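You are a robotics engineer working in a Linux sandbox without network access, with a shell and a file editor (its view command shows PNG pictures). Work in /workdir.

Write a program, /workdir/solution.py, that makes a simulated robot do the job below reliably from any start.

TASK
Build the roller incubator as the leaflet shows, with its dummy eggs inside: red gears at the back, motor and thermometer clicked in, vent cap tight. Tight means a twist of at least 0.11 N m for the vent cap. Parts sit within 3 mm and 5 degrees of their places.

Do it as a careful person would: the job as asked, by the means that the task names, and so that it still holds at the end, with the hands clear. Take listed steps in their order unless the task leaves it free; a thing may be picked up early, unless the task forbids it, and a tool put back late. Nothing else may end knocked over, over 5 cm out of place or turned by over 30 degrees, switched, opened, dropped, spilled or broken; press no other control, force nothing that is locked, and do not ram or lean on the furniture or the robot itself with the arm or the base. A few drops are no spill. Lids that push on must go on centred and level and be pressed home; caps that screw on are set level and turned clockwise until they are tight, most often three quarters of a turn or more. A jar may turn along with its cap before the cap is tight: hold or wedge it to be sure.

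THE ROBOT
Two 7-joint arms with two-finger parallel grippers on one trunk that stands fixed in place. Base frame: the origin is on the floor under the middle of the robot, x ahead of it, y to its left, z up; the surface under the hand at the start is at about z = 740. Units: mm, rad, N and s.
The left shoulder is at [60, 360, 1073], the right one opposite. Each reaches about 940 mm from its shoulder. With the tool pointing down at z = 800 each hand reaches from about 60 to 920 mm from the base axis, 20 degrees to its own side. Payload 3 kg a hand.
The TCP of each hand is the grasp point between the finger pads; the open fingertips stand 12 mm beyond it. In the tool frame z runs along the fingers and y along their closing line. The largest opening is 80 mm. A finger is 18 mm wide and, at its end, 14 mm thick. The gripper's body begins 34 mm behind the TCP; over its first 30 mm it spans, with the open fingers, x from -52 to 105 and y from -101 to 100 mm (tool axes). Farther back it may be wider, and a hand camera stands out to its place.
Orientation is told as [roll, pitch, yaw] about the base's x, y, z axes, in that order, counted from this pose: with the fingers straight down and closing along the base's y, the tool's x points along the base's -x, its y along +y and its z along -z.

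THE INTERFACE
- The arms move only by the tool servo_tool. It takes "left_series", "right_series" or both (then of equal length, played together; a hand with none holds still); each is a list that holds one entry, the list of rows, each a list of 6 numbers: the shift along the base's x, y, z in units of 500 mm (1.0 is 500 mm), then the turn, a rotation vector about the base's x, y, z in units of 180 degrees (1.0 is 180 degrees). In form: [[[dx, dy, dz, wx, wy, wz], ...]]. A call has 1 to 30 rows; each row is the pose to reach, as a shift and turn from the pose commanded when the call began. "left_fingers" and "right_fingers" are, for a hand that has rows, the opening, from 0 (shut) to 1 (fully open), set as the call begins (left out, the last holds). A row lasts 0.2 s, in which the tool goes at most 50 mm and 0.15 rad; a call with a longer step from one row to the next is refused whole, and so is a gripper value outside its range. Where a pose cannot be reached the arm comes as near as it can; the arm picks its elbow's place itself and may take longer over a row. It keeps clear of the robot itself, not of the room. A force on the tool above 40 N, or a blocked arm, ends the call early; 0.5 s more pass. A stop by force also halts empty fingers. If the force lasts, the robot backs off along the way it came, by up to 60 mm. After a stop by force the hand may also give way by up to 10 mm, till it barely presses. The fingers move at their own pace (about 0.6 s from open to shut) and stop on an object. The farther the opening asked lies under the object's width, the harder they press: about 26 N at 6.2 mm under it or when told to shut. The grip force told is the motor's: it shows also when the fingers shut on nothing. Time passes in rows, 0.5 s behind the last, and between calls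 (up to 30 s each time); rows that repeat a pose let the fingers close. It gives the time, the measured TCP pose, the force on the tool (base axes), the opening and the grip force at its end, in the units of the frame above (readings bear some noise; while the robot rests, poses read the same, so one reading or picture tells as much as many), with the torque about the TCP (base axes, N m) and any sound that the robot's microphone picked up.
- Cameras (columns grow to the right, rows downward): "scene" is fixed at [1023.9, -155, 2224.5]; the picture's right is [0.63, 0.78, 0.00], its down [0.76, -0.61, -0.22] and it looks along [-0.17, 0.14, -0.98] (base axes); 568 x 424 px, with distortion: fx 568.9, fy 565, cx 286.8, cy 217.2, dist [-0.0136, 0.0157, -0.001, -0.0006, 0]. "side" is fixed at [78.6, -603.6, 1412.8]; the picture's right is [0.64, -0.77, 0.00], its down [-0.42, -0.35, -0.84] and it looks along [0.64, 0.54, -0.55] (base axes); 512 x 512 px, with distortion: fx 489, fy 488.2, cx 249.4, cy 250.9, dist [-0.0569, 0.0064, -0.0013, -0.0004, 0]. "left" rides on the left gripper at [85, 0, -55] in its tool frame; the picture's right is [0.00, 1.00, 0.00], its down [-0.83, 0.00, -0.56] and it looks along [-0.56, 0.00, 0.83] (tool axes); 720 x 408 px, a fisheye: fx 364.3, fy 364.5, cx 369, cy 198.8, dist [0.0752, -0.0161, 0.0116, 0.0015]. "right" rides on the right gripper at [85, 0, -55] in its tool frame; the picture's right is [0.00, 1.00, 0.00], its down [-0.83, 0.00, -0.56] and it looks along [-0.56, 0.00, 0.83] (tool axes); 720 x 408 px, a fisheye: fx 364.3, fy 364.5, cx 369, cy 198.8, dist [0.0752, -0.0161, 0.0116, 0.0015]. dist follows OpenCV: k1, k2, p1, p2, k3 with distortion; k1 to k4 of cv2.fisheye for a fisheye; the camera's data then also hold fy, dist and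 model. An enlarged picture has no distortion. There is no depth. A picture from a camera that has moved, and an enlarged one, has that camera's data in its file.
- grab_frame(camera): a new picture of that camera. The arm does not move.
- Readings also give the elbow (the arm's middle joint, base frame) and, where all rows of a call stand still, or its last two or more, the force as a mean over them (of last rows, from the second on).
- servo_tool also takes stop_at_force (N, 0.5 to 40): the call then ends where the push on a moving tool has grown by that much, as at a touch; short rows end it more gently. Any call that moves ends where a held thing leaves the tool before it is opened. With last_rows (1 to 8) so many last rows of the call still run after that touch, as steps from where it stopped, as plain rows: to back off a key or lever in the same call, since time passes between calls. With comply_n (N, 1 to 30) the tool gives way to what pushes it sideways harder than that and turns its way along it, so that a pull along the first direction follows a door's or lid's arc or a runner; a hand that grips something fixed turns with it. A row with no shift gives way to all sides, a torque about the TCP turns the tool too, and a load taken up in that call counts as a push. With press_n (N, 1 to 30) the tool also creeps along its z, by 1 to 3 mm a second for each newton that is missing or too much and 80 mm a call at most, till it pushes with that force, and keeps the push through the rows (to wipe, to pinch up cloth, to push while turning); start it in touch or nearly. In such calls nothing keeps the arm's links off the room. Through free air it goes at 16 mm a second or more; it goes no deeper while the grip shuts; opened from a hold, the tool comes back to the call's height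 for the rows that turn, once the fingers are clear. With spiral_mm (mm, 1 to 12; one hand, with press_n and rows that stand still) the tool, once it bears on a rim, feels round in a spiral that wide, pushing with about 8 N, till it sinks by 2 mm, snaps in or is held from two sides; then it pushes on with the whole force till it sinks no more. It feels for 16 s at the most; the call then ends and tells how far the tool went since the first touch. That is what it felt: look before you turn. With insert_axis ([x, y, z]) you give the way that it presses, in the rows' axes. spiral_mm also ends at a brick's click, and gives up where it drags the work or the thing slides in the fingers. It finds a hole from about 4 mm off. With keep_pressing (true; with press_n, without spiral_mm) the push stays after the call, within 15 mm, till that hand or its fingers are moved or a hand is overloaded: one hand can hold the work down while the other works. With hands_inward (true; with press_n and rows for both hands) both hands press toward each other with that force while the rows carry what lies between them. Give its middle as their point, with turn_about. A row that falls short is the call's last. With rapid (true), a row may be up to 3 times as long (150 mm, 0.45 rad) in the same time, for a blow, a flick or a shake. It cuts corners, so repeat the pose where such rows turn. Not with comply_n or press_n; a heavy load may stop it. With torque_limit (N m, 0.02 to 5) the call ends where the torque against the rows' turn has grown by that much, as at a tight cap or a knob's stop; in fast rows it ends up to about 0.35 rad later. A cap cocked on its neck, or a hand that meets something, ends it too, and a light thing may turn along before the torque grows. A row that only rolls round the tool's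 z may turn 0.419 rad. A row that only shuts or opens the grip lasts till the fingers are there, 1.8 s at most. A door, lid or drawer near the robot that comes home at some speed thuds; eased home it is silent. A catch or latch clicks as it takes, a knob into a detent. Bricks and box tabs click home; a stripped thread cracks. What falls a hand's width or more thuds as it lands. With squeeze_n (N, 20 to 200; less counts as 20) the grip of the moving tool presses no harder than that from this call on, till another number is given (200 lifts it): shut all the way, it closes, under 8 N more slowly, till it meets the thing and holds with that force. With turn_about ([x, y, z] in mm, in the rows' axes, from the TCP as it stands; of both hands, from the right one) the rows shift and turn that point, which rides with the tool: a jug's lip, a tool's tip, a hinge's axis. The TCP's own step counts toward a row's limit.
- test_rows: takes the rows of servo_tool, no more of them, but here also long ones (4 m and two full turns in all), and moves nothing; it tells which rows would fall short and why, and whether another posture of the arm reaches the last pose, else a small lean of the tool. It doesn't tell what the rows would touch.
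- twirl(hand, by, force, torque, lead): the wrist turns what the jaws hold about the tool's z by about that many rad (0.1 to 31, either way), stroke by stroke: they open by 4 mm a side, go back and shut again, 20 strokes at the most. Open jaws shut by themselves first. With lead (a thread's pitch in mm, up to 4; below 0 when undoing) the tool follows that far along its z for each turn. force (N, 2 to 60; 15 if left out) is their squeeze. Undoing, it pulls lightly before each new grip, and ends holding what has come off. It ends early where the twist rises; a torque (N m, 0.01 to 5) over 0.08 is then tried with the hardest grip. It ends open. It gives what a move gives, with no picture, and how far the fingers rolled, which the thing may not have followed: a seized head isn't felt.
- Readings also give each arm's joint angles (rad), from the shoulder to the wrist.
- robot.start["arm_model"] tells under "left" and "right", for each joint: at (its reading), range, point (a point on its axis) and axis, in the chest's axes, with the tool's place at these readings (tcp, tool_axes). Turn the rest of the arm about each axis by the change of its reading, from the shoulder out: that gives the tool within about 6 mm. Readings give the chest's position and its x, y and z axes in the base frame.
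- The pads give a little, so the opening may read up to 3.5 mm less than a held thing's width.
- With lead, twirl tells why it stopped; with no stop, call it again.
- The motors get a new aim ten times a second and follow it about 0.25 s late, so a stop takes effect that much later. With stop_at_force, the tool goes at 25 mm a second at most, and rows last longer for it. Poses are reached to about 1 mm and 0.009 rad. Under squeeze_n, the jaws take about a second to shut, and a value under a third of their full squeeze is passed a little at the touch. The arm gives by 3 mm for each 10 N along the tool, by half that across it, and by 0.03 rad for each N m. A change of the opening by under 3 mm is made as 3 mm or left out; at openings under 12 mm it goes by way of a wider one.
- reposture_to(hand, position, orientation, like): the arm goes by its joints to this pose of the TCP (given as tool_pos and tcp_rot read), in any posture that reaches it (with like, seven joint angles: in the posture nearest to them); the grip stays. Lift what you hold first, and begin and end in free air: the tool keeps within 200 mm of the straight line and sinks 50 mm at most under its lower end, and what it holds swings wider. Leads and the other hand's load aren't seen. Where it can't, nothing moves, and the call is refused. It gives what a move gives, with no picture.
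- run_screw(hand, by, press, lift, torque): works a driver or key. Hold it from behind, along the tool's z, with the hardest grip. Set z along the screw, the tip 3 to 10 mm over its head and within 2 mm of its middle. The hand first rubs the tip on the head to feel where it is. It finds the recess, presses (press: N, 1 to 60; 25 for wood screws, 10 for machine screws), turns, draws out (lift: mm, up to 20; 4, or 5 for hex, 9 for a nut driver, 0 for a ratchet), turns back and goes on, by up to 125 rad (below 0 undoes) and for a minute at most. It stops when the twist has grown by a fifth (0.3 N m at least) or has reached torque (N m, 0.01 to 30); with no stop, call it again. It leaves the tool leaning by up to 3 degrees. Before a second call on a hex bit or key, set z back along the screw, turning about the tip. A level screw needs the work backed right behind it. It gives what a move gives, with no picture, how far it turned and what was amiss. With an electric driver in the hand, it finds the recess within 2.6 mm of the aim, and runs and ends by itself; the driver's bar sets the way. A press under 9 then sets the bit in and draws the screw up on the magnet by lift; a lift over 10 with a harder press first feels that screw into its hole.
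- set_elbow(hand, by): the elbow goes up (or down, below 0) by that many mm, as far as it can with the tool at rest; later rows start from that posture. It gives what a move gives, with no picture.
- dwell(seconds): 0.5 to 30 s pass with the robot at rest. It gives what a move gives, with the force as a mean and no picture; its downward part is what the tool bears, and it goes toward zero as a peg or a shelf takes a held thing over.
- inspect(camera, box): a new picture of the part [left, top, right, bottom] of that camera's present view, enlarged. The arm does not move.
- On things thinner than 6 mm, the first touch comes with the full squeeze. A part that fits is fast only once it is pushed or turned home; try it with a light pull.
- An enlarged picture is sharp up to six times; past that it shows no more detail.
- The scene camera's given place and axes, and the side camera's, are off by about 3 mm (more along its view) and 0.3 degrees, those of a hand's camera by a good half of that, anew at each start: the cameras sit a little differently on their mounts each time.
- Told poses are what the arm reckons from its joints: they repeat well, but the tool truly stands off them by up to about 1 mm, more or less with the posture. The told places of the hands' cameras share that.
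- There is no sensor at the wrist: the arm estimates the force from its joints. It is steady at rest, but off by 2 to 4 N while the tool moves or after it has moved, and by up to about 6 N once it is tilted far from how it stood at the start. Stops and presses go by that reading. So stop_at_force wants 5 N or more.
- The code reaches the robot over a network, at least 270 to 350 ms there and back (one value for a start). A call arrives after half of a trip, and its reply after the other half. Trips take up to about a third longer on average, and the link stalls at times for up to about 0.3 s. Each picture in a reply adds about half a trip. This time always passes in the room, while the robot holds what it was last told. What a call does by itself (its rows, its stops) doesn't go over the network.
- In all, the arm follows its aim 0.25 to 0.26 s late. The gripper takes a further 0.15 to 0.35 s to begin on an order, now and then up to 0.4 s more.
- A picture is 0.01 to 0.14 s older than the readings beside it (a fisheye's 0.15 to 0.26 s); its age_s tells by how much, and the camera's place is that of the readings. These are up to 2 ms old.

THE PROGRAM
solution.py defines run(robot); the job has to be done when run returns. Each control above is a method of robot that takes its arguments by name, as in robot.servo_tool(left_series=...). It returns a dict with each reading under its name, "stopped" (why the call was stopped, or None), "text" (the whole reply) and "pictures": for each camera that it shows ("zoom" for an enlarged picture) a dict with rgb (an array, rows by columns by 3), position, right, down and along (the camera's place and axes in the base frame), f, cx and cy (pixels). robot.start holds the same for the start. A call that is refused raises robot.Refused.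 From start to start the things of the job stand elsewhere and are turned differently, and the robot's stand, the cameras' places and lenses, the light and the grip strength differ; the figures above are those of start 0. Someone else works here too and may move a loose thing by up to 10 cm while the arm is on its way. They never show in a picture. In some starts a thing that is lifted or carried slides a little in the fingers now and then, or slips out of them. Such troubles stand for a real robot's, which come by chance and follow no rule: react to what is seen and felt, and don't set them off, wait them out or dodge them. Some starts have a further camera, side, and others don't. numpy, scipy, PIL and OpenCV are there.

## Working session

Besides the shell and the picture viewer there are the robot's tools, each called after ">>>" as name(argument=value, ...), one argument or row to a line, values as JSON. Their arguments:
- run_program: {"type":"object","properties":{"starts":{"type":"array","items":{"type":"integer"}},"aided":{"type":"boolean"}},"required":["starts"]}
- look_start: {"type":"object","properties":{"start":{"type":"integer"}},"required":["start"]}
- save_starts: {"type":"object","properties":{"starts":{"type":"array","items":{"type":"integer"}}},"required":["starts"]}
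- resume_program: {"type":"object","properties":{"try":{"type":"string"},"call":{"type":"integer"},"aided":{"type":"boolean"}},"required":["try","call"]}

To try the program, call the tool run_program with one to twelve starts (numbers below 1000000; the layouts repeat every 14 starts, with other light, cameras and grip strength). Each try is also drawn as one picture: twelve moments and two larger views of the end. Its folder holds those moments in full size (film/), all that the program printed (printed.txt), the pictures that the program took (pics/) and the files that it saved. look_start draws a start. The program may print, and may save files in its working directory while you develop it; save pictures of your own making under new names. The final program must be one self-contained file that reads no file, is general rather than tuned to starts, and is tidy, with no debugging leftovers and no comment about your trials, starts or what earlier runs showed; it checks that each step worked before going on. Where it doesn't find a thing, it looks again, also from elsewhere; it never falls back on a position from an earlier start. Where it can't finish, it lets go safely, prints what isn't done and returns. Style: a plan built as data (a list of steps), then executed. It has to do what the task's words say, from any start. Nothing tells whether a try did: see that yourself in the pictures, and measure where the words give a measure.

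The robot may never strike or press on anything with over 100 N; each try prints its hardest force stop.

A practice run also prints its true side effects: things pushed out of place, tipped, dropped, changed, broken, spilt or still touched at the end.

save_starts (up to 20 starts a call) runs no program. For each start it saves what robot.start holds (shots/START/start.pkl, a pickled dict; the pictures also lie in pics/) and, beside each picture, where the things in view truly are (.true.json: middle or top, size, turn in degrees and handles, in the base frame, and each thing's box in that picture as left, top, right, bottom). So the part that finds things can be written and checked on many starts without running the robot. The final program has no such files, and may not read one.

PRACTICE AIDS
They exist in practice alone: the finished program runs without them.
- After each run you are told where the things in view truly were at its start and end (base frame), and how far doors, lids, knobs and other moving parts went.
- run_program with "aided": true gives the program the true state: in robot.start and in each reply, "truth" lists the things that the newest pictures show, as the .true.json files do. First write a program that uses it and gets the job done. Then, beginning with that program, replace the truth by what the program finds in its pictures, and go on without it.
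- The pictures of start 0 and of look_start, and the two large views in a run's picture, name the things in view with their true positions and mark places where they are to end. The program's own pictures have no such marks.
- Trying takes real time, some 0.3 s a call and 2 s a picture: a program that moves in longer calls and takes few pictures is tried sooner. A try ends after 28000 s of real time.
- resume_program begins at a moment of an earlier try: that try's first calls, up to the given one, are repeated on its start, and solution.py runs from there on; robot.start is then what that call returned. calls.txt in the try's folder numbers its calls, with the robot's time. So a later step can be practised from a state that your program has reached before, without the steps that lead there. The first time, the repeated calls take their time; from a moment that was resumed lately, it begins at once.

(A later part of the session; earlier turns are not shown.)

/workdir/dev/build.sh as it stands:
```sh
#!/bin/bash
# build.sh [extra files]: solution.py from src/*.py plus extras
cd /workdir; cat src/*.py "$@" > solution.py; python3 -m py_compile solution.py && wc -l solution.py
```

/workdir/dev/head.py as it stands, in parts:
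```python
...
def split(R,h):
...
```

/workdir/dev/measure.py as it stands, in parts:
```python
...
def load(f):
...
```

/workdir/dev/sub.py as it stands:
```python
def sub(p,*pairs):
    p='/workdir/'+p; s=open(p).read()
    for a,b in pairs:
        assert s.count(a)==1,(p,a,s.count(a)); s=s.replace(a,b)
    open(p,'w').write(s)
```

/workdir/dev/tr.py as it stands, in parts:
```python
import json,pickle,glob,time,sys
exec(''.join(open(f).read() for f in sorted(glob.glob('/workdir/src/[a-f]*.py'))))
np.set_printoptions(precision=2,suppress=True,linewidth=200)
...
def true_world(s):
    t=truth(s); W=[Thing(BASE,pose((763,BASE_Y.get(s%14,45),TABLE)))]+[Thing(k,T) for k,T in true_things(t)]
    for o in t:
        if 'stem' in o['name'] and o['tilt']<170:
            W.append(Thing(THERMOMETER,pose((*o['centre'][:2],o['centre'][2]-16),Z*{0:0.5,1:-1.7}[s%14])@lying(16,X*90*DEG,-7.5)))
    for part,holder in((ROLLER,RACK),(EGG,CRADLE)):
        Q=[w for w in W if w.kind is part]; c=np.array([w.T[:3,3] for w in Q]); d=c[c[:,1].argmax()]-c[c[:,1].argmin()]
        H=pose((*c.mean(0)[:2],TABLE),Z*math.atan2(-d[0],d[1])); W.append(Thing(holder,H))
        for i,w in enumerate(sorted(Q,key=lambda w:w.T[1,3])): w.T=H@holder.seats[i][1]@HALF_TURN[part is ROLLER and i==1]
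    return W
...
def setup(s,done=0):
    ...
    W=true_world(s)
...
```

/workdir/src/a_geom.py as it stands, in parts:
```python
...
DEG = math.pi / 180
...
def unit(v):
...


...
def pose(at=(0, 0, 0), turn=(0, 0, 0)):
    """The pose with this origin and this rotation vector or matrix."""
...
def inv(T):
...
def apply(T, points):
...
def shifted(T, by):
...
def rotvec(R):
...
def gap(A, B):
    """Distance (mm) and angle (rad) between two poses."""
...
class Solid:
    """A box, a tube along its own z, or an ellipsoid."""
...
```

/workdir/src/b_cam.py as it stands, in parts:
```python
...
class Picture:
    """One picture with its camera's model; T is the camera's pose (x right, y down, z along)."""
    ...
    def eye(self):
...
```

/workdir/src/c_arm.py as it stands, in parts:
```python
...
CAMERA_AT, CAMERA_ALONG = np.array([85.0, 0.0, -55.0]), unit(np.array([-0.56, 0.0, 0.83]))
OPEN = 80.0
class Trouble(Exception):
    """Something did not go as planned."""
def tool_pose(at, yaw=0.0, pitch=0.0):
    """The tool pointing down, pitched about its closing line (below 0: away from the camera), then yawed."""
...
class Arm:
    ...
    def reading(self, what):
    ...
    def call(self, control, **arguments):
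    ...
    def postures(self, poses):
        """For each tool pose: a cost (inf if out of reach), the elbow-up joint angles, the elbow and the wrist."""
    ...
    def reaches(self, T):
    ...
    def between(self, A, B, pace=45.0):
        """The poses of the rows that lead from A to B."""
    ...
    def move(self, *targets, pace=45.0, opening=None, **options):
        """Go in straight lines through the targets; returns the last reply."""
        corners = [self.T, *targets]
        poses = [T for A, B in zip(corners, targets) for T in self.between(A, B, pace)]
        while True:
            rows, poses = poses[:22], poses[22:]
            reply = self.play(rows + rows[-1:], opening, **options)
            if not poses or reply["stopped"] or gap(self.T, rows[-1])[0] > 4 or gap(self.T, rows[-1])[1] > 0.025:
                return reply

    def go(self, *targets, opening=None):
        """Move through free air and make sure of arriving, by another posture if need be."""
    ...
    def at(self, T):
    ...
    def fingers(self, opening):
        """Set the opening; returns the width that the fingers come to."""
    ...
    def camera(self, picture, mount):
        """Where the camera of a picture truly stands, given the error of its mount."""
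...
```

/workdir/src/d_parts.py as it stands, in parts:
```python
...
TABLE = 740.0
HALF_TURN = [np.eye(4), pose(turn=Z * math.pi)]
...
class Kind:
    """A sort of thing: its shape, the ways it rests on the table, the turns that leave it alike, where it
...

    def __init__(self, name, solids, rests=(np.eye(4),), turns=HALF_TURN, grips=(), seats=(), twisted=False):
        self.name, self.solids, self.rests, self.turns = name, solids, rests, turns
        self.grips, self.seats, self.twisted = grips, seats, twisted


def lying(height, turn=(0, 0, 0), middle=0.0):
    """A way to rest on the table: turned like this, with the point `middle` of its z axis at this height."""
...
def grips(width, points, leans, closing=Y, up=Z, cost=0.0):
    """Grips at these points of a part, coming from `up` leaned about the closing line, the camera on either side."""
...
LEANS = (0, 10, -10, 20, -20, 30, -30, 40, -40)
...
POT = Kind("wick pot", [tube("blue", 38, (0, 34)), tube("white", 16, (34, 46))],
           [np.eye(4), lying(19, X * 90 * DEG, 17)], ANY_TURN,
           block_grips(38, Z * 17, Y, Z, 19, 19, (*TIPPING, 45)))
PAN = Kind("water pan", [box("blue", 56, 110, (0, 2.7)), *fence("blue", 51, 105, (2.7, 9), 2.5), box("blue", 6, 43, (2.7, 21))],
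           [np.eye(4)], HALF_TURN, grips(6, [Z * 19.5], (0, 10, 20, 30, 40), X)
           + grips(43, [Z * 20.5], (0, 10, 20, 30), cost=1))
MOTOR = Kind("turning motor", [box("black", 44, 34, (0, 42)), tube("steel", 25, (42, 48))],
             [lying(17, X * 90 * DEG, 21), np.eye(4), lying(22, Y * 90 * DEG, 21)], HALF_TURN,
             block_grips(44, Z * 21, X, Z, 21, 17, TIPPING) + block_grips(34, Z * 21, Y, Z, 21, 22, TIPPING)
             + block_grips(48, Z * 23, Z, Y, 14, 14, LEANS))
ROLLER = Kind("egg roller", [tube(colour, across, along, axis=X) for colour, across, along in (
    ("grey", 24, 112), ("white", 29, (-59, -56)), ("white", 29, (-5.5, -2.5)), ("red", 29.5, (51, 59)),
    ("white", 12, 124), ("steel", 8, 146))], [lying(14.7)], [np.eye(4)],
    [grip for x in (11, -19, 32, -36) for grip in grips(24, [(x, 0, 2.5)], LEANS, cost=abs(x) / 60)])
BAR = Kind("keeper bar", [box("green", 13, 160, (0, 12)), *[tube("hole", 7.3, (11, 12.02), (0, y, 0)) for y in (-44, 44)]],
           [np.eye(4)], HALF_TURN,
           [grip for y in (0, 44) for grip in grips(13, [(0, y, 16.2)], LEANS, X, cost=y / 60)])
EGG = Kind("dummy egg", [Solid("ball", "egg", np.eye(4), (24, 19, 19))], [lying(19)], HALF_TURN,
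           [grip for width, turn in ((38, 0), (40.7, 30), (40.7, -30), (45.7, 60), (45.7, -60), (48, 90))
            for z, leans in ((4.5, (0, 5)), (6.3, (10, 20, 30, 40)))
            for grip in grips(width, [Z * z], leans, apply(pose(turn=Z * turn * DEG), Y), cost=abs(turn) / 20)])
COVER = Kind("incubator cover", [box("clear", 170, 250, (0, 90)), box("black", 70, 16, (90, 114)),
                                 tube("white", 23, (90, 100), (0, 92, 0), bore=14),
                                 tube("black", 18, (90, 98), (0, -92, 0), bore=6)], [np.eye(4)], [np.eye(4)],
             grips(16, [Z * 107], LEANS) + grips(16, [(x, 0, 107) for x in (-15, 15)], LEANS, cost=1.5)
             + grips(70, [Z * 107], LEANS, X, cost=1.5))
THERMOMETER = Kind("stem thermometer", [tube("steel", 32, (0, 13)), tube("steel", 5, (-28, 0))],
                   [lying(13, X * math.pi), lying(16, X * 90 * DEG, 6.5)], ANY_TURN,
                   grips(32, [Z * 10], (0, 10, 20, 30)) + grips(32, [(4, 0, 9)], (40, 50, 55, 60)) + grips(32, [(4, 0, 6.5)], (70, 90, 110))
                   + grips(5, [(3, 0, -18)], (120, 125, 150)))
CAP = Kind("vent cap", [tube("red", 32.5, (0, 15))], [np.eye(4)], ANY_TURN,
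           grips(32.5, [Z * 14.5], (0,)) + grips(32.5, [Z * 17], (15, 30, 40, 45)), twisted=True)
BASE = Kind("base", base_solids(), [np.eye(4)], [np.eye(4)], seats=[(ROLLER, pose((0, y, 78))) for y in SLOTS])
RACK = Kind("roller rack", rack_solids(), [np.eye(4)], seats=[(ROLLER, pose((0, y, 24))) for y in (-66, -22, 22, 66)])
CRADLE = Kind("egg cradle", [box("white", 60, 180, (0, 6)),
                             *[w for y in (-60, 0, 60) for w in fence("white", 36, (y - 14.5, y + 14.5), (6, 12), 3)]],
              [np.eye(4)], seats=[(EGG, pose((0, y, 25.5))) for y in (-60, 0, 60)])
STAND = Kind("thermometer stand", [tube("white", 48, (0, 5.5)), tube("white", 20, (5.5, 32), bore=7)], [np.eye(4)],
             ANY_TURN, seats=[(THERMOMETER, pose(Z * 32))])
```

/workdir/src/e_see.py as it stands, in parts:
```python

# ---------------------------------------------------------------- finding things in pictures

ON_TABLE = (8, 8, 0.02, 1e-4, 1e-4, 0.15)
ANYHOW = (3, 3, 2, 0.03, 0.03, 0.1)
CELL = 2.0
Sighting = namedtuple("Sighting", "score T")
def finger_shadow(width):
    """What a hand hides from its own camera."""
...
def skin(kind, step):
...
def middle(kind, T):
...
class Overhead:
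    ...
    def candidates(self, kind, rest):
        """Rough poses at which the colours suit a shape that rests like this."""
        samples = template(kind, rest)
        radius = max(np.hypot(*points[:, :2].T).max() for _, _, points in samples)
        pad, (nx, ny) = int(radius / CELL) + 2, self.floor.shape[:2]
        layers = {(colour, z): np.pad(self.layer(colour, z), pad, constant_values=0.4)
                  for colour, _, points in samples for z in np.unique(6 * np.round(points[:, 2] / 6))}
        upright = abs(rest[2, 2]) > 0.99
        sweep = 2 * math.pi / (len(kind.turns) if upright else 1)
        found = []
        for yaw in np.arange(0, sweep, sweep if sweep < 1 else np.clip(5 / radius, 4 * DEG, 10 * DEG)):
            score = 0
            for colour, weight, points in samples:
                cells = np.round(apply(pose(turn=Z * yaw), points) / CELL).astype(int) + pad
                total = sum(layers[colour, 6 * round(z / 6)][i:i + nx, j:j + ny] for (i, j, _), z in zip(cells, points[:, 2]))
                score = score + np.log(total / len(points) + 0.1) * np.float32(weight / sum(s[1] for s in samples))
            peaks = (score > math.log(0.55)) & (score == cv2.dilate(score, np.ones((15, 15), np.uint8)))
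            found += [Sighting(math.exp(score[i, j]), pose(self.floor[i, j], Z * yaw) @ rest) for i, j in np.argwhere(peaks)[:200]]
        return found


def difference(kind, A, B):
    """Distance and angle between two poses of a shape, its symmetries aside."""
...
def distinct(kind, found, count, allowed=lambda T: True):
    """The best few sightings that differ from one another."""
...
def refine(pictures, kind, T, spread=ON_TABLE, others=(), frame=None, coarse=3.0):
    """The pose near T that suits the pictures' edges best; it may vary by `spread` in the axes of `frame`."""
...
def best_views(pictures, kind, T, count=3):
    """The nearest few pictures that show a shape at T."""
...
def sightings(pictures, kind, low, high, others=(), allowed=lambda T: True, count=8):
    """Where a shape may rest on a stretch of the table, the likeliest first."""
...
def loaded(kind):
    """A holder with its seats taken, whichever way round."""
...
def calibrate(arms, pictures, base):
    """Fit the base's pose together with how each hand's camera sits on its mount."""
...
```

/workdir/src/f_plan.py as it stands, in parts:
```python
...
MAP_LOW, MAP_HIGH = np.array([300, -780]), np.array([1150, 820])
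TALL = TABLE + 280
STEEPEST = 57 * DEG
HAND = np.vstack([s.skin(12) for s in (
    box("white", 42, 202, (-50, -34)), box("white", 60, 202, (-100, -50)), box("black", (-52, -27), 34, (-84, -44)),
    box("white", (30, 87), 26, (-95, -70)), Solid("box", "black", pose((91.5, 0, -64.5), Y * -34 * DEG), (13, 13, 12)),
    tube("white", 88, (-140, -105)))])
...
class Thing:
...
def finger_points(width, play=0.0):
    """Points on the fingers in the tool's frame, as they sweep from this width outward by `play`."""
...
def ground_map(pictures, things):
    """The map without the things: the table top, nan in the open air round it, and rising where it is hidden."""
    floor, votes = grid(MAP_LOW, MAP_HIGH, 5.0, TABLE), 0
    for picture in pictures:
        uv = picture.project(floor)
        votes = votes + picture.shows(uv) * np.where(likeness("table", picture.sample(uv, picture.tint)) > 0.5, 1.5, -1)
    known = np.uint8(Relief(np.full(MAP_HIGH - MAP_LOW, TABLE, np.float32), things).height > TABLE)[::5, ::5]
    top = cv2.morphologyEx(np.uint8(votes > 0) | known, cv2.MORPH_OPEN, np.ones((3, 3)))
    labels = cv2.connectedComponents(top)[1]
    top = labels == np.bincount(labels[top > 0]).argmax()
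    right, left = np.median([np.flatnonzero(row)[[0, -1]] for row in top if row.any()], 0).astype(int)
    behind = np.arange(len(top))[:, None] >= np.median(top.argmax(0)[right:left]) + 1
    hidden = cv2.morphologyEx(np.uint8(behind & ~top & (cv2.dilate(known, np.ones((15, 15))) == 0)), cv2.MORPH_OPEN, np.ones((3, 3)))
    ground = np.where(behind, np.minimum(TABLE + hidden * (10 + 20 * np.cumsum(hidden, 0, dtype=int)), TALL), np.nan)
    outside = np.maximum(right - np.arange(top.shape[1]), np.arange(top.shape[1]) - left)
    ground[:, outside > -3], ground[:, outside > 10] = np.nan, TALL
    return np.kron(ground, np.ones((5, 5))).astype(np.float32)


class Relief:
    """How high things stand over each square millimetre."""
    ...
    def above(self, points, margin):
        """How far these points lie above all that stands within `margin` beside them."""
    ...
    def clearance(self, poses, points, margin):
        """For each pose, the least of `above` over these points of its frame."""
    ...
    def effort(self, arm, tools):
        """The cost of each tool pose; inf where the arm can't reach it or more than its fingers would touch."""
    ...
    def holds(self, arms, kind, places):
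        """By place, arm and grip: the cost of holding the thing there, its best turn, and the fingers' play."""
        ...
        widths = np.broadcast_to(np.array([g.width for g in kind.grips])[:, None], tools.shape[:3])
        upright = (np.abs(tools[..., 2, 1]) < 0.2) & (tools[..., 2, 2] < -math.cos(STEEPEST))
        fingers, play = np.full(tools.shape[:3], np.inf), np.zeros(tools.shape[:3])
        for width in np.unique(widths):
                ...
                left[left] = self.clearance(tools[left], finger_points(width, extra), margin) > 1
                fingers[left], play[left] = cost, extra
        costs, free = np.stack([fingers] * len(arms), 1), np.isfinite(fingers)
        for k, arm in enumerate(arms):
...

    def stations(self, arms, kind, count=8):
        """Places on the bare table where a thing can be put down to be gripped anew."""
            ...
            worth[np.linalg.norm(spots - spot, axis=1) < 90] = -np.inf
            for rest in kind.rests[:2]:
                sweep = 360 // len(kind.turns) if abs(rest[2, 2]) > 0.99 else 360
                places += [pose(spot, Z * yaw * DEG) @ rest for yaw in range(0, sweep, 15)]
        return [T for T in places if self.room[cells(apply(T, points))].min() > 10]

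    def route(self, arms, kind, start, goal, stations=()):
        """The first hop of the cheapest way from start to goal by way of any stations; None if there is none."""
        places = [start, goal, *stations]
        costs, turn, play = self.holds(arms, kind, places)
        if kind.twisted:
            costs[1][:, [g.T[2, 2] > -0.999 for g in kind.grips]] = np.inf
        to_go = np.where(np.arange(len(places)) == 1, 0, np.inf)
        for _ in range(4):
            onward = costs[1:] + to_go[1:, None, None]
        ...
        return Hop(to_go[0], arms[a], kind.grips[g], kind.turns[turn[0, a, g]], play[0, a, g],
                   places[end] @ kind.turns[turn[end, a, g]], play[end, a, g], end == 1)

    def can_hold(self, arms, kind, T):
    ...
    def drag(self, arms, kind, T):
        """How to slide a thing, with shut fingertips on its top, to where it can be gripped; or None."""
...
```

```bash
cd /workdir; export OMP_NUM_THREADS=1 OPENBLAS_NUM_THREADS=1; python3 - <<'E'
exec(open('/workdir/dev/sub.py').read())
sub('src/f_plan.py',
('''    hidden = cv2.morphologyEx(np.uint8(behind & ~top & (cv2.dilate(known, np.ones((15, 15))) == 0)), cv2.MORPH_OPEN, np.ones((3, 3)))
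''','''    hidden = np.uint8(behind & ~top & (cv2.dilate(known, np.ones((15, 15))) == 0))
    labels = cv2.connectedComponents(cv2.morphologyEx(hidden, cv2.MORPH_OPEN, np.ones((3, 3))))[1]
    hidden = np.isin(labels, labels[-1][labels[-1] > 0])
'''),
('STEEPEST = 57 * DEG','STEEPEST = 62 * DEG'),
('upright = (np.abs(tools[..., 2, 1]) < 0.2)','upright = (np.abs(tools[..., 2, 1]) < 0.4)'),
('''                fingers[left], play[left] = cost, extra
''','''                fingers[left], play[left] = cost + 8 * np.abs(tools[left][:, 2, 1]), extra
'''),
('''    def route(self, arms, kind, start, goal, stations=()):
        """The first hop of the cheapest way from start to goal by way of any stations; None if there is none."""
        places = [start, goal, *stations]
        costs, turn, play = self.holds(arms, kind, places)
        if kind.twisted:
            costs[1][:, [g.T[2, 2] > -0.999 for g in kind.grips]] = np.inf
        to_go = np.where(np.arange(len(places)) == 1, 0, np.inf)
''','''    def route(self, arms, kind, start, goals, stations=(), straight=False):
        """The first hop of the cheapest way from start to one of the goals by way of any stations, or None.

        With `straight`, the hand has to arrive along the thing's own axis.
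        """
        places = [start, *goals, *stations]
        costs, turn, play = self.holds(arms, kind, places)
        to_go = np.array([np.inf] + [0] * len(goals) + [np.inf] * len(stations))
        if straight:
            costs[to_go == 0] += [np.inf if g.T[2, 2] > -0.999 else 0 for g in kind.grips]
'''),
('end == 1)','end <= len(goals))'),
('''            for rest in kind.rests[:2]:
                sweep = 360 // len(kind.turns) if abs(rest[2, 2]) > 0.99 else 360
                places += [pose(spot, Z * yaw * DEG) @ rest for yaw in range(0, sweep, 15)]
''','''            for rest in kind.rests[:2]:
                places += [pose(spot, Z * yaw * DEG) @ rest for yaw in range(0, kind.sweep(rest), 15)]
'''))
sub('src/d_parts.py',
('''turns=HALF_TURN, grips=(), seats=(), twisted=False):
        self.name, self.solids, self.rests, self.turns = name, solids, rests, turns
        self.grips, self.seats, self.twisted = grips, seats, twisted
''','''turns=HALF_TURN, grips=(), seats=()):
        self.name, self.solids, self.rests, self.turns, self.grips, self.seats = name, solids, rests, turns, grips, seats

    def sweep(self, rest):
        """Through how many degrees it turns on the table, resting like this, till it looks the same again."""
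        return 360 // sum(abs(apply(rest @ turn @ inv(rest), Z)[2] - 1) < 1e-6 for turn in self.turns)
'''),
(', twisted=True)',')'),
('''SLOTS =''','''ROLLS = [pose(turn=X * a * DEG) for a in (0, 10, -10, 20, -20)]
SLOTS ='''),
('[lying(14.7)], [np.eye(4)],','[lying(14.7)], ROLLS,'),
('for x in (11, -19, 32, -36)','for x in (11, -19, 32, -36, -44)'),
('[grip for y in (0, 44) for grip in grips(13, [(0, y, 16.2)], LEANS, X, cost=y / 60)]','[grip for y in (0, 44, 72) for grip in grips(13, [(0, y, 16.2)], LEANS, X, cost=y / 60)]'),
)
sub('src/e_see.py',('''        upright = abs(rest[2, 2]) > 0.99
        sweep = 2 * math.pi / (len(kind.turns) if upright else 1)
        found = []
''','''        sweep, found = kind.sweep(rest) * DEG, []
'''))
sub('src/c_arm.py',('''poses = [T for A, B in zip(corners, targets) for T in self.between(A, B, pace)]''',
'''poses = [T for A, B in zip(corners, targets) for T in [*self.between(A, B, pace), B, B]][:-2]'''))
E
cat > src/g_job.py <<'E'


# ---------------------------------------------------------------- moving about and looking

HOVER = 70.0
SURE = 0.62
SEARCH_LOW, SEARCH_HIGH = np.array([520, -680]), np.array([1080, 780])
LANDMARKS = Kind("base", [Solid(s.kind, "clear" if s.colour in ("yellow", "brass") else s.colour, s.frame, s.half, s.bore)
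                          for s in BASE.solids])


def note(*what):
    print(*what)


def raised(tool, by):
    """The tool drawn up, straight as far as the fingers' closing line allows."""
    return shifted(tool, unit(Z - tool[:3, 1] * tool[2, 1]) * by)


class Bench:
    """The robot, and what it knows of the things on the table."""

    def __init__(self, robot):
        self.robot, self.readings = robot, dict(robot.start)
        self.arms = [Arm(robot, self.readings, name) for name in ("left", "right")]
        self.things, self.ground = [], np.full(MAP_HIGH - MAP_LOW, TABLE + 120, np.float32)

    def of(self, kind):
        return [thing for thing in self.things if thing.kind is kind]

    def bodies(self, *without):
        return [thing.body for thing in self.things if thing not in without]

    def relief(self, *without):
        return Relief(self.ground, [thing for thing in self.things if thing not in without])

    def park(self, arm):
        place = tool_pose((480, arm.side * 400, 1100))
        if not arm.at(place):
            self.glide(arm, place)

    def travel(self, arm, target, load=None, opening=None):
        """Park the other arm, and take this one to the target."""
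        for other in self.arms:
            if other is not arm:
                self.park(other)
        self.glide(arm, target, load, opening)

    def glide(self, arm, target, load=None, opening=None):
        """Go up, over all that is in the way, and down to the target; load is a held thing."""
        start, relief = arm.T, self.relief(load)
        points = np.vstack([HAND, finger_points(0, 40)])
        lowest = TABLE + min(165, 60 + gap(start, target)[0] / 2)
        if load:
            points, lowest = np.vstack([points, apply(load.held, skin(load.kind, 8))]), TABLE
        ways = []
        for pull in (0, 60, 120, 180):
            corners = [start, *[shifted(T, -X * pull) for T in (start, target) if pull], target]
            flat = [shifted(T, -Z * T[2, 3]) for T in corners]
            path = np.array([flat[0]] + [T for A, B in zip(flat, flat[1:]) for T in arm.between(A, B, 20)])
            height = max(18 - relief.clearance(path, points, 14).min(), lowest)
            missed = np.isinf(arm.postures(pose(Z * height) @ path)[0]).sum()
            ways.append((height + pull / 2 + 30 * missed, [shifted(T, Z * max(height - T[2, 3], 0)) for T in corners]))
        arm.go(*min(ways, key=lambda way: way[0])[1], target, opening=opening)

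    def look(self, arm):
        picture = Picture(self.robot.grab_frame(camera=arm.name)["pictures"][arm.name], [(finger_shadow(arm.width), arm.T)])
        picture.tool, picture.arm = arm.T, arm
        picture.T = arm.camera(picture, arm.mount)
        return picture

    def view(self, arm, point, side, distance):
        """A picture of the point, from this far off and this many degrees to the side."""
        heading, relief = math.atan2(*(point - arm.shoulder)[1::-1]), self.relief()
        for far in distance + np.arange(0, 240, 30):
            for pitch in (5, 15, -5, -15, -25):
                T = tool_pose((0, 0, 0), heading + side * DEG, pitch * DEG)
                T[:3, 3] = point - apply(T, CAMERA_AT + CAMERA_ALONG * far)
                if np.isfinite(relief.effort(arm, shifted(T, -Z * 15)[None])[0]) and arm.reaches(T) \
                        and relief.clearance(T[None], finger_points(0, 40), 14)[0] > 20:
                    self.travel(arm, T, opening=OPEN)
                    return [self.look(arm)]
        return []

    def close_views(self, point, sides=(-40, 40), distance=170):
        arm = min(self.arms, key=lambda arm: np.linalg.norm(point - arm.shoulder))
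        return [picture for side in sides for picture in self.view(arm, point, side, distance)]

    def overview(self):
        """Pictures of the whole table from above."""
        pictures = []
        for arm in self.arms:
            for x, y, opening in ((690, 430, OPEN), (660, 200, 0)):
                self.travel(arm, tool_pose((x, arm.side * y, 1080), 0, 10 * DEG), opening=opening)
                pictures.append(self.look(arm))
        return pictures

    def search(self, pictures, kind, without=(), near=None, count=8):
        """Sightings of a kind of thing, all over the table or near a point."""
        low, high = (SEARCH_LOW, SEARCH_HIGH) if near is None else (near[:2] - 130, near[:2] + 130)
        bare = Relief(self.ground, [])
        return sightings(pictures, kind, low, high, self.bodies(*without), lambda T: bare.above(middle(kind, T), 45) > -20, count)

    def survey(self):
        """Find the base, gauge the cameras on it, then find everything else."""
        pictures = self.overview()
        found = sightings(pictures, BASE, SEARCH_LOW, SEARCH_HIGH, count=2)
        if not found or found[0].score < 0.4:
            raise Trouble("the incubator's base is not to be seen")
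        centre = apply(found[0].T, Z * 50)
        for arm in self.arms[::-1]:
            pictures += [p for side, far in ((-55, 300), (0, 220), (55, 300)) for p in self.view(arm, centre, side, far)]
        base = calibrate(self.arms, pictures, found[0].T)
        note("base", round(base.score, 2), base.T[:3, 3])
        self.things = [Thing(BASE, base.T)]
        self.ground = ground_map(pictures, self.things)
        doubtful = []
        for kind in (COVER, RACK, CRADLE, PAN, POT, CAP, BAR, BAR, MOTOR, STAND, THERMOMETER):
            found = self.search(pictures, loaded(kind) if kind in (RACK, CRADLE) else kind)
            note(kind.name, [(round(s.score, 2), s.T[:2, 3].round()) for s in found[:2]])
            thing = Thing(kind, found[0].T if found else base.T)
            self.things.append(thing)
            if not found or found[0].score < SURE:
                doubtful.append((thing, [s.T for s in found[:3]]))
            for part, seat in kind.seats if kind is not STAND else ():
                turns = [thing.T @ seat @ turn for turn in HALF_TURN]
                fits = [refine(best_views(pictures, part, T), part, T, SEATED, self.bodies(), coarse=1.5) for T in turns]
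                self.things.append(Thing(part, max(fits, key=lambda s: s.score).T))
        self.ground = ground_map(pictures, self.things)
        for thing, leads in doubtful:
            self.find(thing, leads)

    def find(self, thing, leads=None):
        """Look closely where the thing was believed to be, then wherever else the whole table hints at it."""
        def all_leads():
            yield from leads or [thing.T]
            for _ in range(2):
                yield from [s.T for s in self.search(self.overview(), thing.kind, [thing])[:3] if s.score > 0.3]

        kind, others = thing.kind, self.bodies(thing)
        for lead in all_leads():
            pictures = self.close_views(middle(kind, lead))
            found = self.search(pictures, kind, [thing], middle(kind, lead)) + [refine(pictures, kind, lead, ON_TABLE, others)]
            found = distinct(kind, found, 4)
            if found[0].score < 0.75:
                askew = [refine(pictures, kind, shifted(s.T, Z * up), ANYHOW, others, coarse=4) for s in found for up in (0, 5)]
                found += [Sighting(s.score - 0.04, s.T) for s in askew]
            best = max(found, key=lambda s: s.score)
            note("find", kind.name, round(best.score, 2), best.T[:3, 3], best.T[:3, 2])
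            if best.score > SURE:
                thing.T = best.T
                return
        raise Trouble(f"the {kind.name} is not to be found")

    def still_there(self, arm, thing):
        """Take the thing's place afresh from this hand's camera; False if it is not where it was believed."""
        before = thing.T
        seen = refine([self.look(arm)], thing.kind, before, ON_TABLE, self.bodies(thing))
        far, turn = difference(thing.kind, seen.T, before)
        note("  sees", thing.kind.name, round(seen.score, 2), seen.T[:3, 3] - before[:3, 3], round(turn / DEG, 1))
        if seen.score < 0.55:
            self.find(thing)
            return False
        thing.T = seen.T
        return far < 4 and (turn < 4 * DEG or thing.kind is EGG)


# ---------------------------------------------------------------- handling

NUDGES = [np.array((x, y, 0.0)) for x, y in ((0, 0), (0, 0), (1.2, 0), (-1.2, 0), (0, 1.5), (0, -1.5), (2.2, 0), (-2.2, 0))]


class Handler(Bench):
    def pick(self, thing, hop):
        """Grip the thing and lift it clear; False if the plan has to be made anew."""
        arm, grip = hop.arm, hop.grip
        self.travel(arm, shifted(raised(thing.T @ hop.pick @ grip.T, 25), Z * (HOVER - 25)), opening=OPEN)
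        if not self.still_there(arm, thing):
            return False
        tool = thing.T @ hop.pick @ grip.T
        arm.fingers(grip.width + 2 * hop.pick_play)
        arm.move(raised(tool, 25))
        stopped = arm.move(tool, stop_at_force=7)["stopped"]
        note("  down", stopped, arm.T[:3, 3] - tool[:3, 3], arm.reading("force"))
        if not stopped:
            arm.fingers(0)
            note("  grip", arm.width, grip.width, arm.reading("grasp_force"), arm.reading("force"))
        if stopped or not -4.5 < arm.width - grip.width < 1.5:
            self.let_go(arm, grip.width + 2 * hop.pick_play)
            self.find(thing)
            return False
        thing.held = inv(grip.T)
        arm.move(shifted(arm.T, Z * 25), pace=12)
        note("  lifted", arm.width, arm.reading("force"))
        return True

    def let_go(self, arm, opening):
        arm.fingers(opening)
        arm.move(raised(arm.T, 25), pace=12)
        arm.move(shifted(arm.T, Z * (HOVER - 25)))

    def in_hand(self, picture, thing):
        """See how the thing sits in the fingers."""
        T, kind, others = picture.tool @ thing.held, thing.kind, self.bodies(thing)
        tight = refine([picture], kind, T, (0.1, 0.05, 0.1, 0.001, 0.004, 0.001), others, picture.tool, 2)
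        loose = refine([picture], kind, T, (2, 0.3, 2, 0.005, 0.1, 0.005), others, picture.tool, 5)
        for s in (tight, loose):
            D = inv(picture.tool) @ s.T @ inv(thing.held)
            note("  in hand", round(s.score, 2), D[:3, 3], rotvec(D) / DEG)
        seen = loose if loose.score > tight.score + 0.04 else tight
        thing.held, thing.T = inv(picture.tool) @ seen.T, seen.T

    def put(self, thing, hop, site, step):
        arm = hop.arm
        entry = step.entry if site else 2
        self.travel(arm, shifted(hop.put @ inv(thing.held), Z * (entry + 20)), thing)
        for nudge in NUDGES:
            picture = self.look(arm)
            self.in_hand(picture, thing)
            target = hop.put
            if site:
                kind = LANDMARKS if site.kind is BASE else site.kind
                seen = refine([picture], kind, site.T, (0.5, 0.5, 0.1, 1e-4, 1e-4, 0.001), self.bodies(site), coarse=2)
                note("  site", round(seen.score, 2), seen.T[:3, 3] - site.T[:3, 3], rotvec(seen.T @ inv(site.T)) / DEG)
                target = shifted(seen.T @ inv(site.T) @ target, nudge)
            tool = target @ inv(thing.held)
            arm.move(shifted(tool, Z * (entry + 4)))
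            stopped = arm.move(shifted(tool, -Z * 3), stop_at_force=6)["stopped"]
            note("  set", bool(stopped), arm.T[:3, 3] - tool[:3, 3], arm.reading("force"), arm.width)
            if arm.T[2, 3] - tool[2, 3] < 2 + (step.short if site else 0):
                break
            arm.move(shifted(tool, Z * (entry + 20)))
        else:
            raise Trouble(f"the {thing.kind.name} won't go in")
        if site and step.finish:
            step.finish(self, arm, thing)
        self.let_go(arm, hop.grip.width + 2 * hop.put_play)
        arm.fingers(OPEN)
        seen = refine([self.look(arm)], thing.kind, target, (2, 2, 0.3, 0.02, 0.02, 0.05), self.bodies(thing))
        note("  left", round(seen.score, 2), seen.T[:3, 3] - target[:3, 3], rotvec(seen.T @ inv(target)) / DEG)
        thing.T = hop.put
        if not site:
            self.still_there(arm, thing)

    def push(self, arm, force):
        """Press straight down with about this force, allowing for how the arm gives."""
        along = arm.T[:3, 2]
        return arm.move(shifted(arm.T, 0.15 * force * (along * -along[2] - Z) - Z * 8), stop_at_force=force)

    def click(self, arm, thing):
        note("  push", self.push(arm, 28)["text"])
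        note("  pull", arm.move(shifted(arm.T, Z * 2), stop_at_force=5)["text"])

    def screw(self, arm, thing):
        for _ in range(2):
            note("  twirl", arm.call("twirl", hand=arm.name, by=9, force=20, torque=0.16, lead=3)["text"])

    def slide(self, thing, drag):
        arm, before = drag.arm, thing.T
        self.travel(arm, shifted(drag.tool, Z * HOVER), opening=OPEN)
        if not self.still_there(arm, thing):
            return
        tool = shifted(drag.tool, middle(thing.kind, thing.T) - middle(thing.kind, before))
        arm.fingers(0)
        arm.move(shifted(tool, Z * 10))
        arm.move(shifted(tool, -Z * 4), stop_at_force=6)
        pressed = shifted(arm.T, -Z * 2)
        note("  touch", arm.T[:3, 3] - tool[:3, 3], arm.reading("force"))
        arm.move(pressed, shifted(pressed, drag.way), pace=8)
        note("  slid", drag.way, arm.reading("force"))
        self.let_go(arm, 0)
        arm.fingers(OPEN)
        thing.T = shifted(thing.T, drag.way)
        self.still_there(arm, thing)

    def next_move(self, things, goal, straight):
        """The cheapest thing to take toward the goal, with its first hop, or failing that a drag."""
        reliefs = {thing: self.relief(thing) for thing in things}
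        planners = (lambda t, r: r.route(self.arms, t.kind, t.T, [goal], (), straight),
                    lambda t, r: r.route(self.arms, t.kind, t.T, [goal], r.stations(self.arms, t.kind), straight),
                    lambda t, r: None if r.can_hold(self.arms, t.kind, t.T) else r.drag(self.arms, t.kind, t.T))
        for planner, bearable in zip(planners, (10, np.inf, np.inf)):
            moves = [(thing, planner(thing, relief)) for thing, relief in reliefs.items()]
            moves = [(thing, move) for thing, move in moves if move and move.cost < bearable]
            if moves:
                return min(moves, key=lambda pair: pair[1].cost)
        raise Trouble(f"there is no way to bring the {things[0].kind.name}")

    def goal(self, step):
        site = self.of(step.on)[0]
        return site, (site.T if site.done or step.on is BASE else self.things[0].T @ pose(Z * 40)) @ pose(step.at)

    def fit(self, step):
        """Bring one part to its place."""
        site, goal = self.goal(step)
        for _ in range(14):
            thing, move = self.next_move([t for t in self.of(step.kind) if not t.done], goal, step.kind is CAP)
            note(step.kind.name, describe(thing, move))
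            if isinstance(move, Drag):
                self.slide(thing, move)
            elif self.pick(thing, move):
                self.put(thing, move, site if move.last else None, step)
                if move.last:
                    thing.done = True
                    return
        raise Trouble(f"the {step.kind.name} did not get to its place")

    def fetch_early(self, plan):
        """Move aside those parts that the growing incubator would shut in."""
        for kind in dict.fromkeys(step.kind for step in plan):
            last = max(i for i, step in enumerate(plan) if step.kind is kind)
            built = [Thing(step.kind, self.goal(step)[1]) for step in plan[:last]]
            for thing in self.of(kind):
                gone = {step.kind for step in plan[:last + 1]}
                later = Relief(self.ground, built + [t for t in self.things if t.kind not in gone])
                for _ in range(5):
                    if later.can_hold(self.arms, kind, thing.T):
                        break
                    now = self.relief(thing)
                    places = [T for T in now.stations(self.arms, kind) if T[2, :3] @ thing.T[2, :3] > 0.9]
                    places = [T for T, cost in zip(places, later.holds(self.arms, kind, places)[0]) if cost.min() < 2] if places else []
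                    move = now.route(self.arms, kind, thing.T, places) if places else None
                    move = move or (not now.can_hold(self.arms, kind, thing.T) and now.drag(self.arms, kind, thing.T))
                    if not move:
                        break
                    note("early", kind.name, describe(thing, move))
                    if isinstance(move, Drag):
                        self.slide(thing, move)
                    elif self.pick(thing, move):
                        self.put(thing, move, None, None)


def describe(thing, move):
    def lean(T):
        return round(math.copysign(math.acos(min(1, -T[2, 2])), -T[2, 0]) / DEG)
    if isinstance(move, Drag):
        return f"DRAG {move.arm.name[0]}{lean(move.tool)} {move.way[:2].round()}"
    return f"{move.arm.name[0]}{lean(thing.T @ move.pick @ move.grip.T)}>{lean(move.put @ move.grip.T)} w{move.grip.width}" \
        f" [{move.cost:.0f}]" + ("" if move.last else f" via {move.put[:2, 3].round()}")


# ---------------------------------------------------------------- the job

# Each step: the part, what it goes on, where (mm, in that thing's frame), how deep it slides in,
# how much of that is left to `finish`, and how it is made fast.
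Step = namedtuple("Step", "kind on at entry short finish", defaults=(0, None))
PLAN = [
    Step(POT, BASE, (-45, -92, 40), 10),
    Step(PAN, BASE, (-8, 26, 40), 6),
    Step(MOTOR, BASE, (45, -92, 40), 12, 6, Handler.click),
    *[Step(ROLLER, BASE, (0, y, 78), 13) for y in SLOTS],
    *[Step(BAR, BASE, (x, 26, 85), 9) for x in (68, -68)],
    *[Step(EGG, BASE, (x, y, 99.8), 4) for x, y in ((24.3, 26), (-30.5, 70), (-30.5, -18))],
    Step(COVER, BASE, (0, 0, 40), 10),
    Step(THERMOMETER, COVER, (0, -92, 98), 28, 12, Handler.click),
    Step(CAP, COVER, (0, 92, 91), 10, 7, Handler.screw),
]


def run(robot):
    handler = Handler(robot)
    handler.survey()
    handler.fetch_early(PLAN)
    for step in PLAN:
        handler.fit(step)
    for arm in handler.arms:
        handler.park(arm)
E
python3 - <<'E'
exec(open('/workdir/dev/sub.py').read())
sub('src/e_see.py',('ANYHOW = (3, 3, 2, 0.03, 0.03, 0.1)','SEATED = (1, 1, 0.02, 1e-4, 1e-4, 0.02)\nANYHOW = (4, 4, 3, 0.1, 0.1, 0.15)'))
sub('dev/tr.py',("src/[a-f]*.py","src/*.py"),("Z*{0:0.5,1:-1.7}[s%14]","Z*{0:1.95,1:-1.05}[s%14]"))
E
cat > dev/dry.py <<'E'
exec(open('/workdir/dev/tr.py').read())
def note(*w):
    global line
    line+=' | '+' '.join(str(x).split()[-1][:3] if i<len(w)-1 else x for i,x in enumerate(w))
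class Dry(Handler):
    def __init__(s,k): s.arms,s.things,s.ground=setup(k)
    def pick(s,t,h): return True
    def put(s,t,h,*a): t.T=h.put
    def slide(s,t,d): t.T=shifted(t.T,d.way)
for s in map(int,sys.argv[1:]):
    line=f'{s}:'; t0=time.time(); h=Dry(s); h.fetch_early(PLAN)
    for st in PLAN:
        try: h.fit(st)
        except Trouble as e:
            line+=f' | FAIL {st.kind.name}'; t=[t for t in h.of(st.kind) if not t.done][0]; t.T=h.goal(st)[1]; t.done=True
    import re
    line=re.sub(r' w[\d.]+| \[[0-8]\]|\.(?=[ \]])','',line); line=re.sub(r'([lr])(-?\d+)>\2\b',r'\1\2',line); line=re.sub(r' via \[[^\]]*\]',' via',line)
    print(line,f'{time.time()-t0:.0f}s',flush=True)
E
(python3 dev/dry.py 0 1 2 3 4 5 6 > /tmp/a.txt 2>&1 &  python3 dev/dry.py 7 8 9 10 11 12 13 > /tmp/b.txt 2>&1; wait); cat /tmp/a.txt /tmp/b.txt
```

```text
0: | ear bar DRAG r0 [-18  68] | pot r0 | pan l0 | mot r35>-55 | rol r10 | rol r10 | rol r14>10 | rol r10 [9] via | rol r-20 | bar l30 | bar l-20 via | bar l0 | egg r-30 | egg r-20 | egg r5 | cov l10 | the l0 via | the l-50>40 | cap l0 9s
1: | ear bar DRAG l-20 [-140    0] | pot r0 | pan l10 | mot r30>-60 | rol r10 | rol r10 | rol r14>10 | rol r0 [9] via | rol l0 | FAIL keeper bar | bar r10 | egg r-30 | egg r20 | egg r10 | cov l0 | the r30>-60 | FAIL vent cap 11s
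2: | pot r0 | pan l0 | mot r-30 [11] via | mot r-55>35 | rol r10 | rol r10 | rol r14>10 | rol r10 [10] via | rol r-20 | bar l-40 | bar r10 [9] via | bar r0 | egg r20 | egg r20 | egg r10 [9] via | egg r5 | cov l20 | the l-60>30 [10] via | the l-50>40 | cap l0 9s
3: | ear mot DRAG r30 [-68  18] | pot r0 | pan l0 | mot r20 [10] via | mot r-50>40 | rol r10 | rol r10 | rol r0 via | rol l0 | rol r0 [10] via | rol l0 | bar l-40 | bar r0 | egg l20 | egg r-30 | egg r10 | cov l40 [11] via | cov l0 | the l-60>30 [11] via | the l-50>40 | cap l0 13s
4: | ear bar DRAG l0 [-18 -68] | pot r0 | pan l0 | mot r-50>40 | rol r10 | rol r10 | rol r14>10 | rol r-10 [9] via | rol l0 | bar l-20 [11] via | bar l-30 | FAIL keeper bar | egg r20 | egg r-20 | egg r5 | cov l0 | the l-60>30 [10] via | the l-50>40 | cap l0 12s
5: | ear cov DRAG l40 [-61 -35] | pot r0 | pan l30 | mot r0 [9] via | mot r-55>35 | rol r10 | rol r10 | rol r14>10 | rol r0 via | rol l0 | bar l-30 | bar l10 | egg r20 | egg r-20 | egg r10 | cov l-30 via | cov l0 | the l-60>30 [11] via | the l-50>40 | cap l0 12s
6: | pot r0 | pan l0 | mot r30>-60 | rol r10 | rol r10 | rol r10 | rol r10 [9] via | rol l-10 | bar l-30 | FAIL keeper bar | egg r-30 | egg r20 | egg r5 | cov l30 [10] via | cov l0 | the l-60>30 [10] via | the l-50>40 | cap l30 via | cap l0 7s
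7: | pot r0 | pan l0 | mot r35>-55 | rol r10 | rol r10 | rol r10 [10] via | rol r-20 | rol r10 [15] via | rol l30 [11] via | rol l0 | bar l-30 | bar l0 | egg l20 | egg r-30 | egg r10 | cov l40 | the l-60>30 [11] via | the l-50>40 | cap l0 10s
8: | ear bar DRAG l-30 [-10 -39] | pot r10 | pan l0 | mot r35>-55 [10] via | mot r-20 | rol r20 | rol r10 [11] via | rol r20 | FAIL egg roller | FAIL egg roller | bar l-30 | bar l-30 [10] via | bar l0 | egg l5 | egg l20 | egg r-30 | cov l30 | the l-60>30 [11] via | the l-50>40 | cap l0 22s
9: | ear bar DRAG l0 [20 35] | pot r0 | pan l0 | mot r35>-55 | rol r10 | rol r10 | rol r10 | rol r10 [9] via | rol r-20 | bar l-20 [12] via | bar l30 | bar r0 | egg r20 | egg r10 | egg r10 | cov l10 | the l-60>30 [10] via | the l-50>40 | cap l0 11s
10: | ear bar DRAG r0 [-20   0] | pot r0 | pan l0 | mot r20 [9] via | mot r-55>35 | rol r10 | rol r10 | rol r10 [9] via | rol r-20 | rol r14>10 [13] via | rol r20 | bar l-40 | bar r-40 | egg r-30 | egg r-20 | egg r5 | cov l10 | the l-60>30 [10] via | the l-50>40 | cap l0 13s
11: | ear bar DRAG l0 [-26  97] | pot r-30 | pan l0 | mot r0 via | mot r-50>40 | rol r10 | rol r10 | rol r10 | rol r10 [9] via | rol r-20 | bar l-30 | bar r0 | egg r-30 | egg r10 | egg r0 | cov l10 | the l-60>30 [10] via | the l-50>40 | cap l30 [9] via | cap l0 9s
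12: | ear bar DRAG l0 [-39  10] | pot r0 | pan l0 | mot r10 [9] via | mot r-55>35 | rol r10 | rol r10 | rol r10 | rol r0 [9] via | rol l20 | bar l10 [9] via | bar l-30 | bar l-20 [9] via | bar l0 | egg r20 | egg r20 | egg r5 | cov l10 | the l-60>30 [10] via | the l-50>40 | cap l-15 via | cap l0 11s
13: | pot r20 | pan l0 | mot r-30>60 | rol r10 | rol r10 | rol r10 | rol r10 [9] via | rol r-20 | bar l0 [9] via | bar l-30 | bar l-20 via | bar l0 | egg l20 | egg r-20 | egg r5 | cov l20 via | cov l10 | the l-60>30 [10] via | the l-50>40 | cap l0 7s
```

```bash
cd /workdir; cat > dev/wrap.py <<'E'


import pickle, time, traceback, os
np.set_printoptions(precision=1, suppress=True, linewidth=200)
KINDS = {k.name: k for k in (POT, PAN, MOTOR, ROLLER, BAR, EGG, COVER, THERMOMETER, CAP, BASE, RACK, CRADLE, STAND)}
RESUME = None
class Counting:
    def __init__(self, robot):
        self.robot, self.start, self.Refused, self.n, self.looks, self.h = robot, robot.start, robot.Refused, 0, {}, None
    def __getattr__(self, name):
        def call(**k):
            self.n += 1
            r = getattr(self.robot, name)(**k)
            for line in r['text'].split('\n'):
                if 'sound' in line or 'heard' in line: print(f'      #{self.n} {name}:', line[:200])
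            if r.get('stopped') and 'as much as was asked' not in r['stopped']: print(f'      #{self.n} {name} stopped:', r['stopped'][:200])
            if name == 'grab_frame' and self.h:
                self.looks[self.n] = dict(hand=k['camera'], state=state(self.h), truth=r.get('truth'))
            return r
        return call
def state(h):
    return dict(things=[(t.kind.name, t.T, {k: v for k, v in vars(t).items() if k not in ('kind', 'T', 'drawn')}) for t in h.things], mounts=[a.mount for a in h.arms],
                readings={k: v for k, v in h.readings.items() if k not in ('pictures', 'truth', 'text')})
def restore(h, d):
    h.readings.update(d['readings']); h.things = []
    for n, T, v in d['things']:
        h.things.append(Thing(KINDS[n], T)); vars(h.things[-1]).update(v)
    for a, m in zip(h.arms, d['mounts']): a.mount = m
    if 'ground' in d: h.ground = np.kron(d['ground'], np.ones((5, 5), np.float32))
def note(*what):
    print(f'{C.n:4d}', *what)
def run(robot):
    global C
    C = Counting(robot); first = -2; t0 = time.time()
    if RESUME:
        d = pickle.load(open(RESUME, 'rb')); C.start = dict(d['readings']); C.n = d['n']; first = d['next']
    h = C.h = Handler(C)
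    if RESUME: restore(h, d)
    try:
        for k in range(first, len(PLAN)):
            pickle.dump(dict(state(h), ground=h.ground[::5, ::5], n=C.n, next=k), open(f'state{k}.pkl', 'wb'))
            print(f'== {k} call {C.n} t={h.readings["time"]:.0f} real={time.time()-t0:.0f}')
            h.survey() if k == -2 else h.fetch_early(PLAN) if k == -1 else h.fit(PLAN[k])
        for a in h.arms: h.park(a)
        print('ALL DONE', C.n, round(h.readings['time']), round(time.time() - t0))
    except Exception:
        traceback.print_exc(limit=-3); print('FAILED', C.n)
    pickle.dump(C.looks, open('looks.pkl', 'wb'))
E
cat > dev/mk.sh <<'E'
#!/bin/bash
# mk.sh [state.pkl]: development build, optionally resuming from a saved state
cd /workdir; cat src/*.py dev/wrap.py > solution.py
if [ -n "$1" ]; then sed -i "s#^RESUME = None#RESUME = '/workdir/$1'#" solution.py; python3 -c "import pickle;print('call',pickle.load(open('$1','rb'))['n'])"; fi
python3 -m py_compile solution.py
E
chmod +x dev/mk.sh; dev/mk.sh
```

```text
(no output)
```

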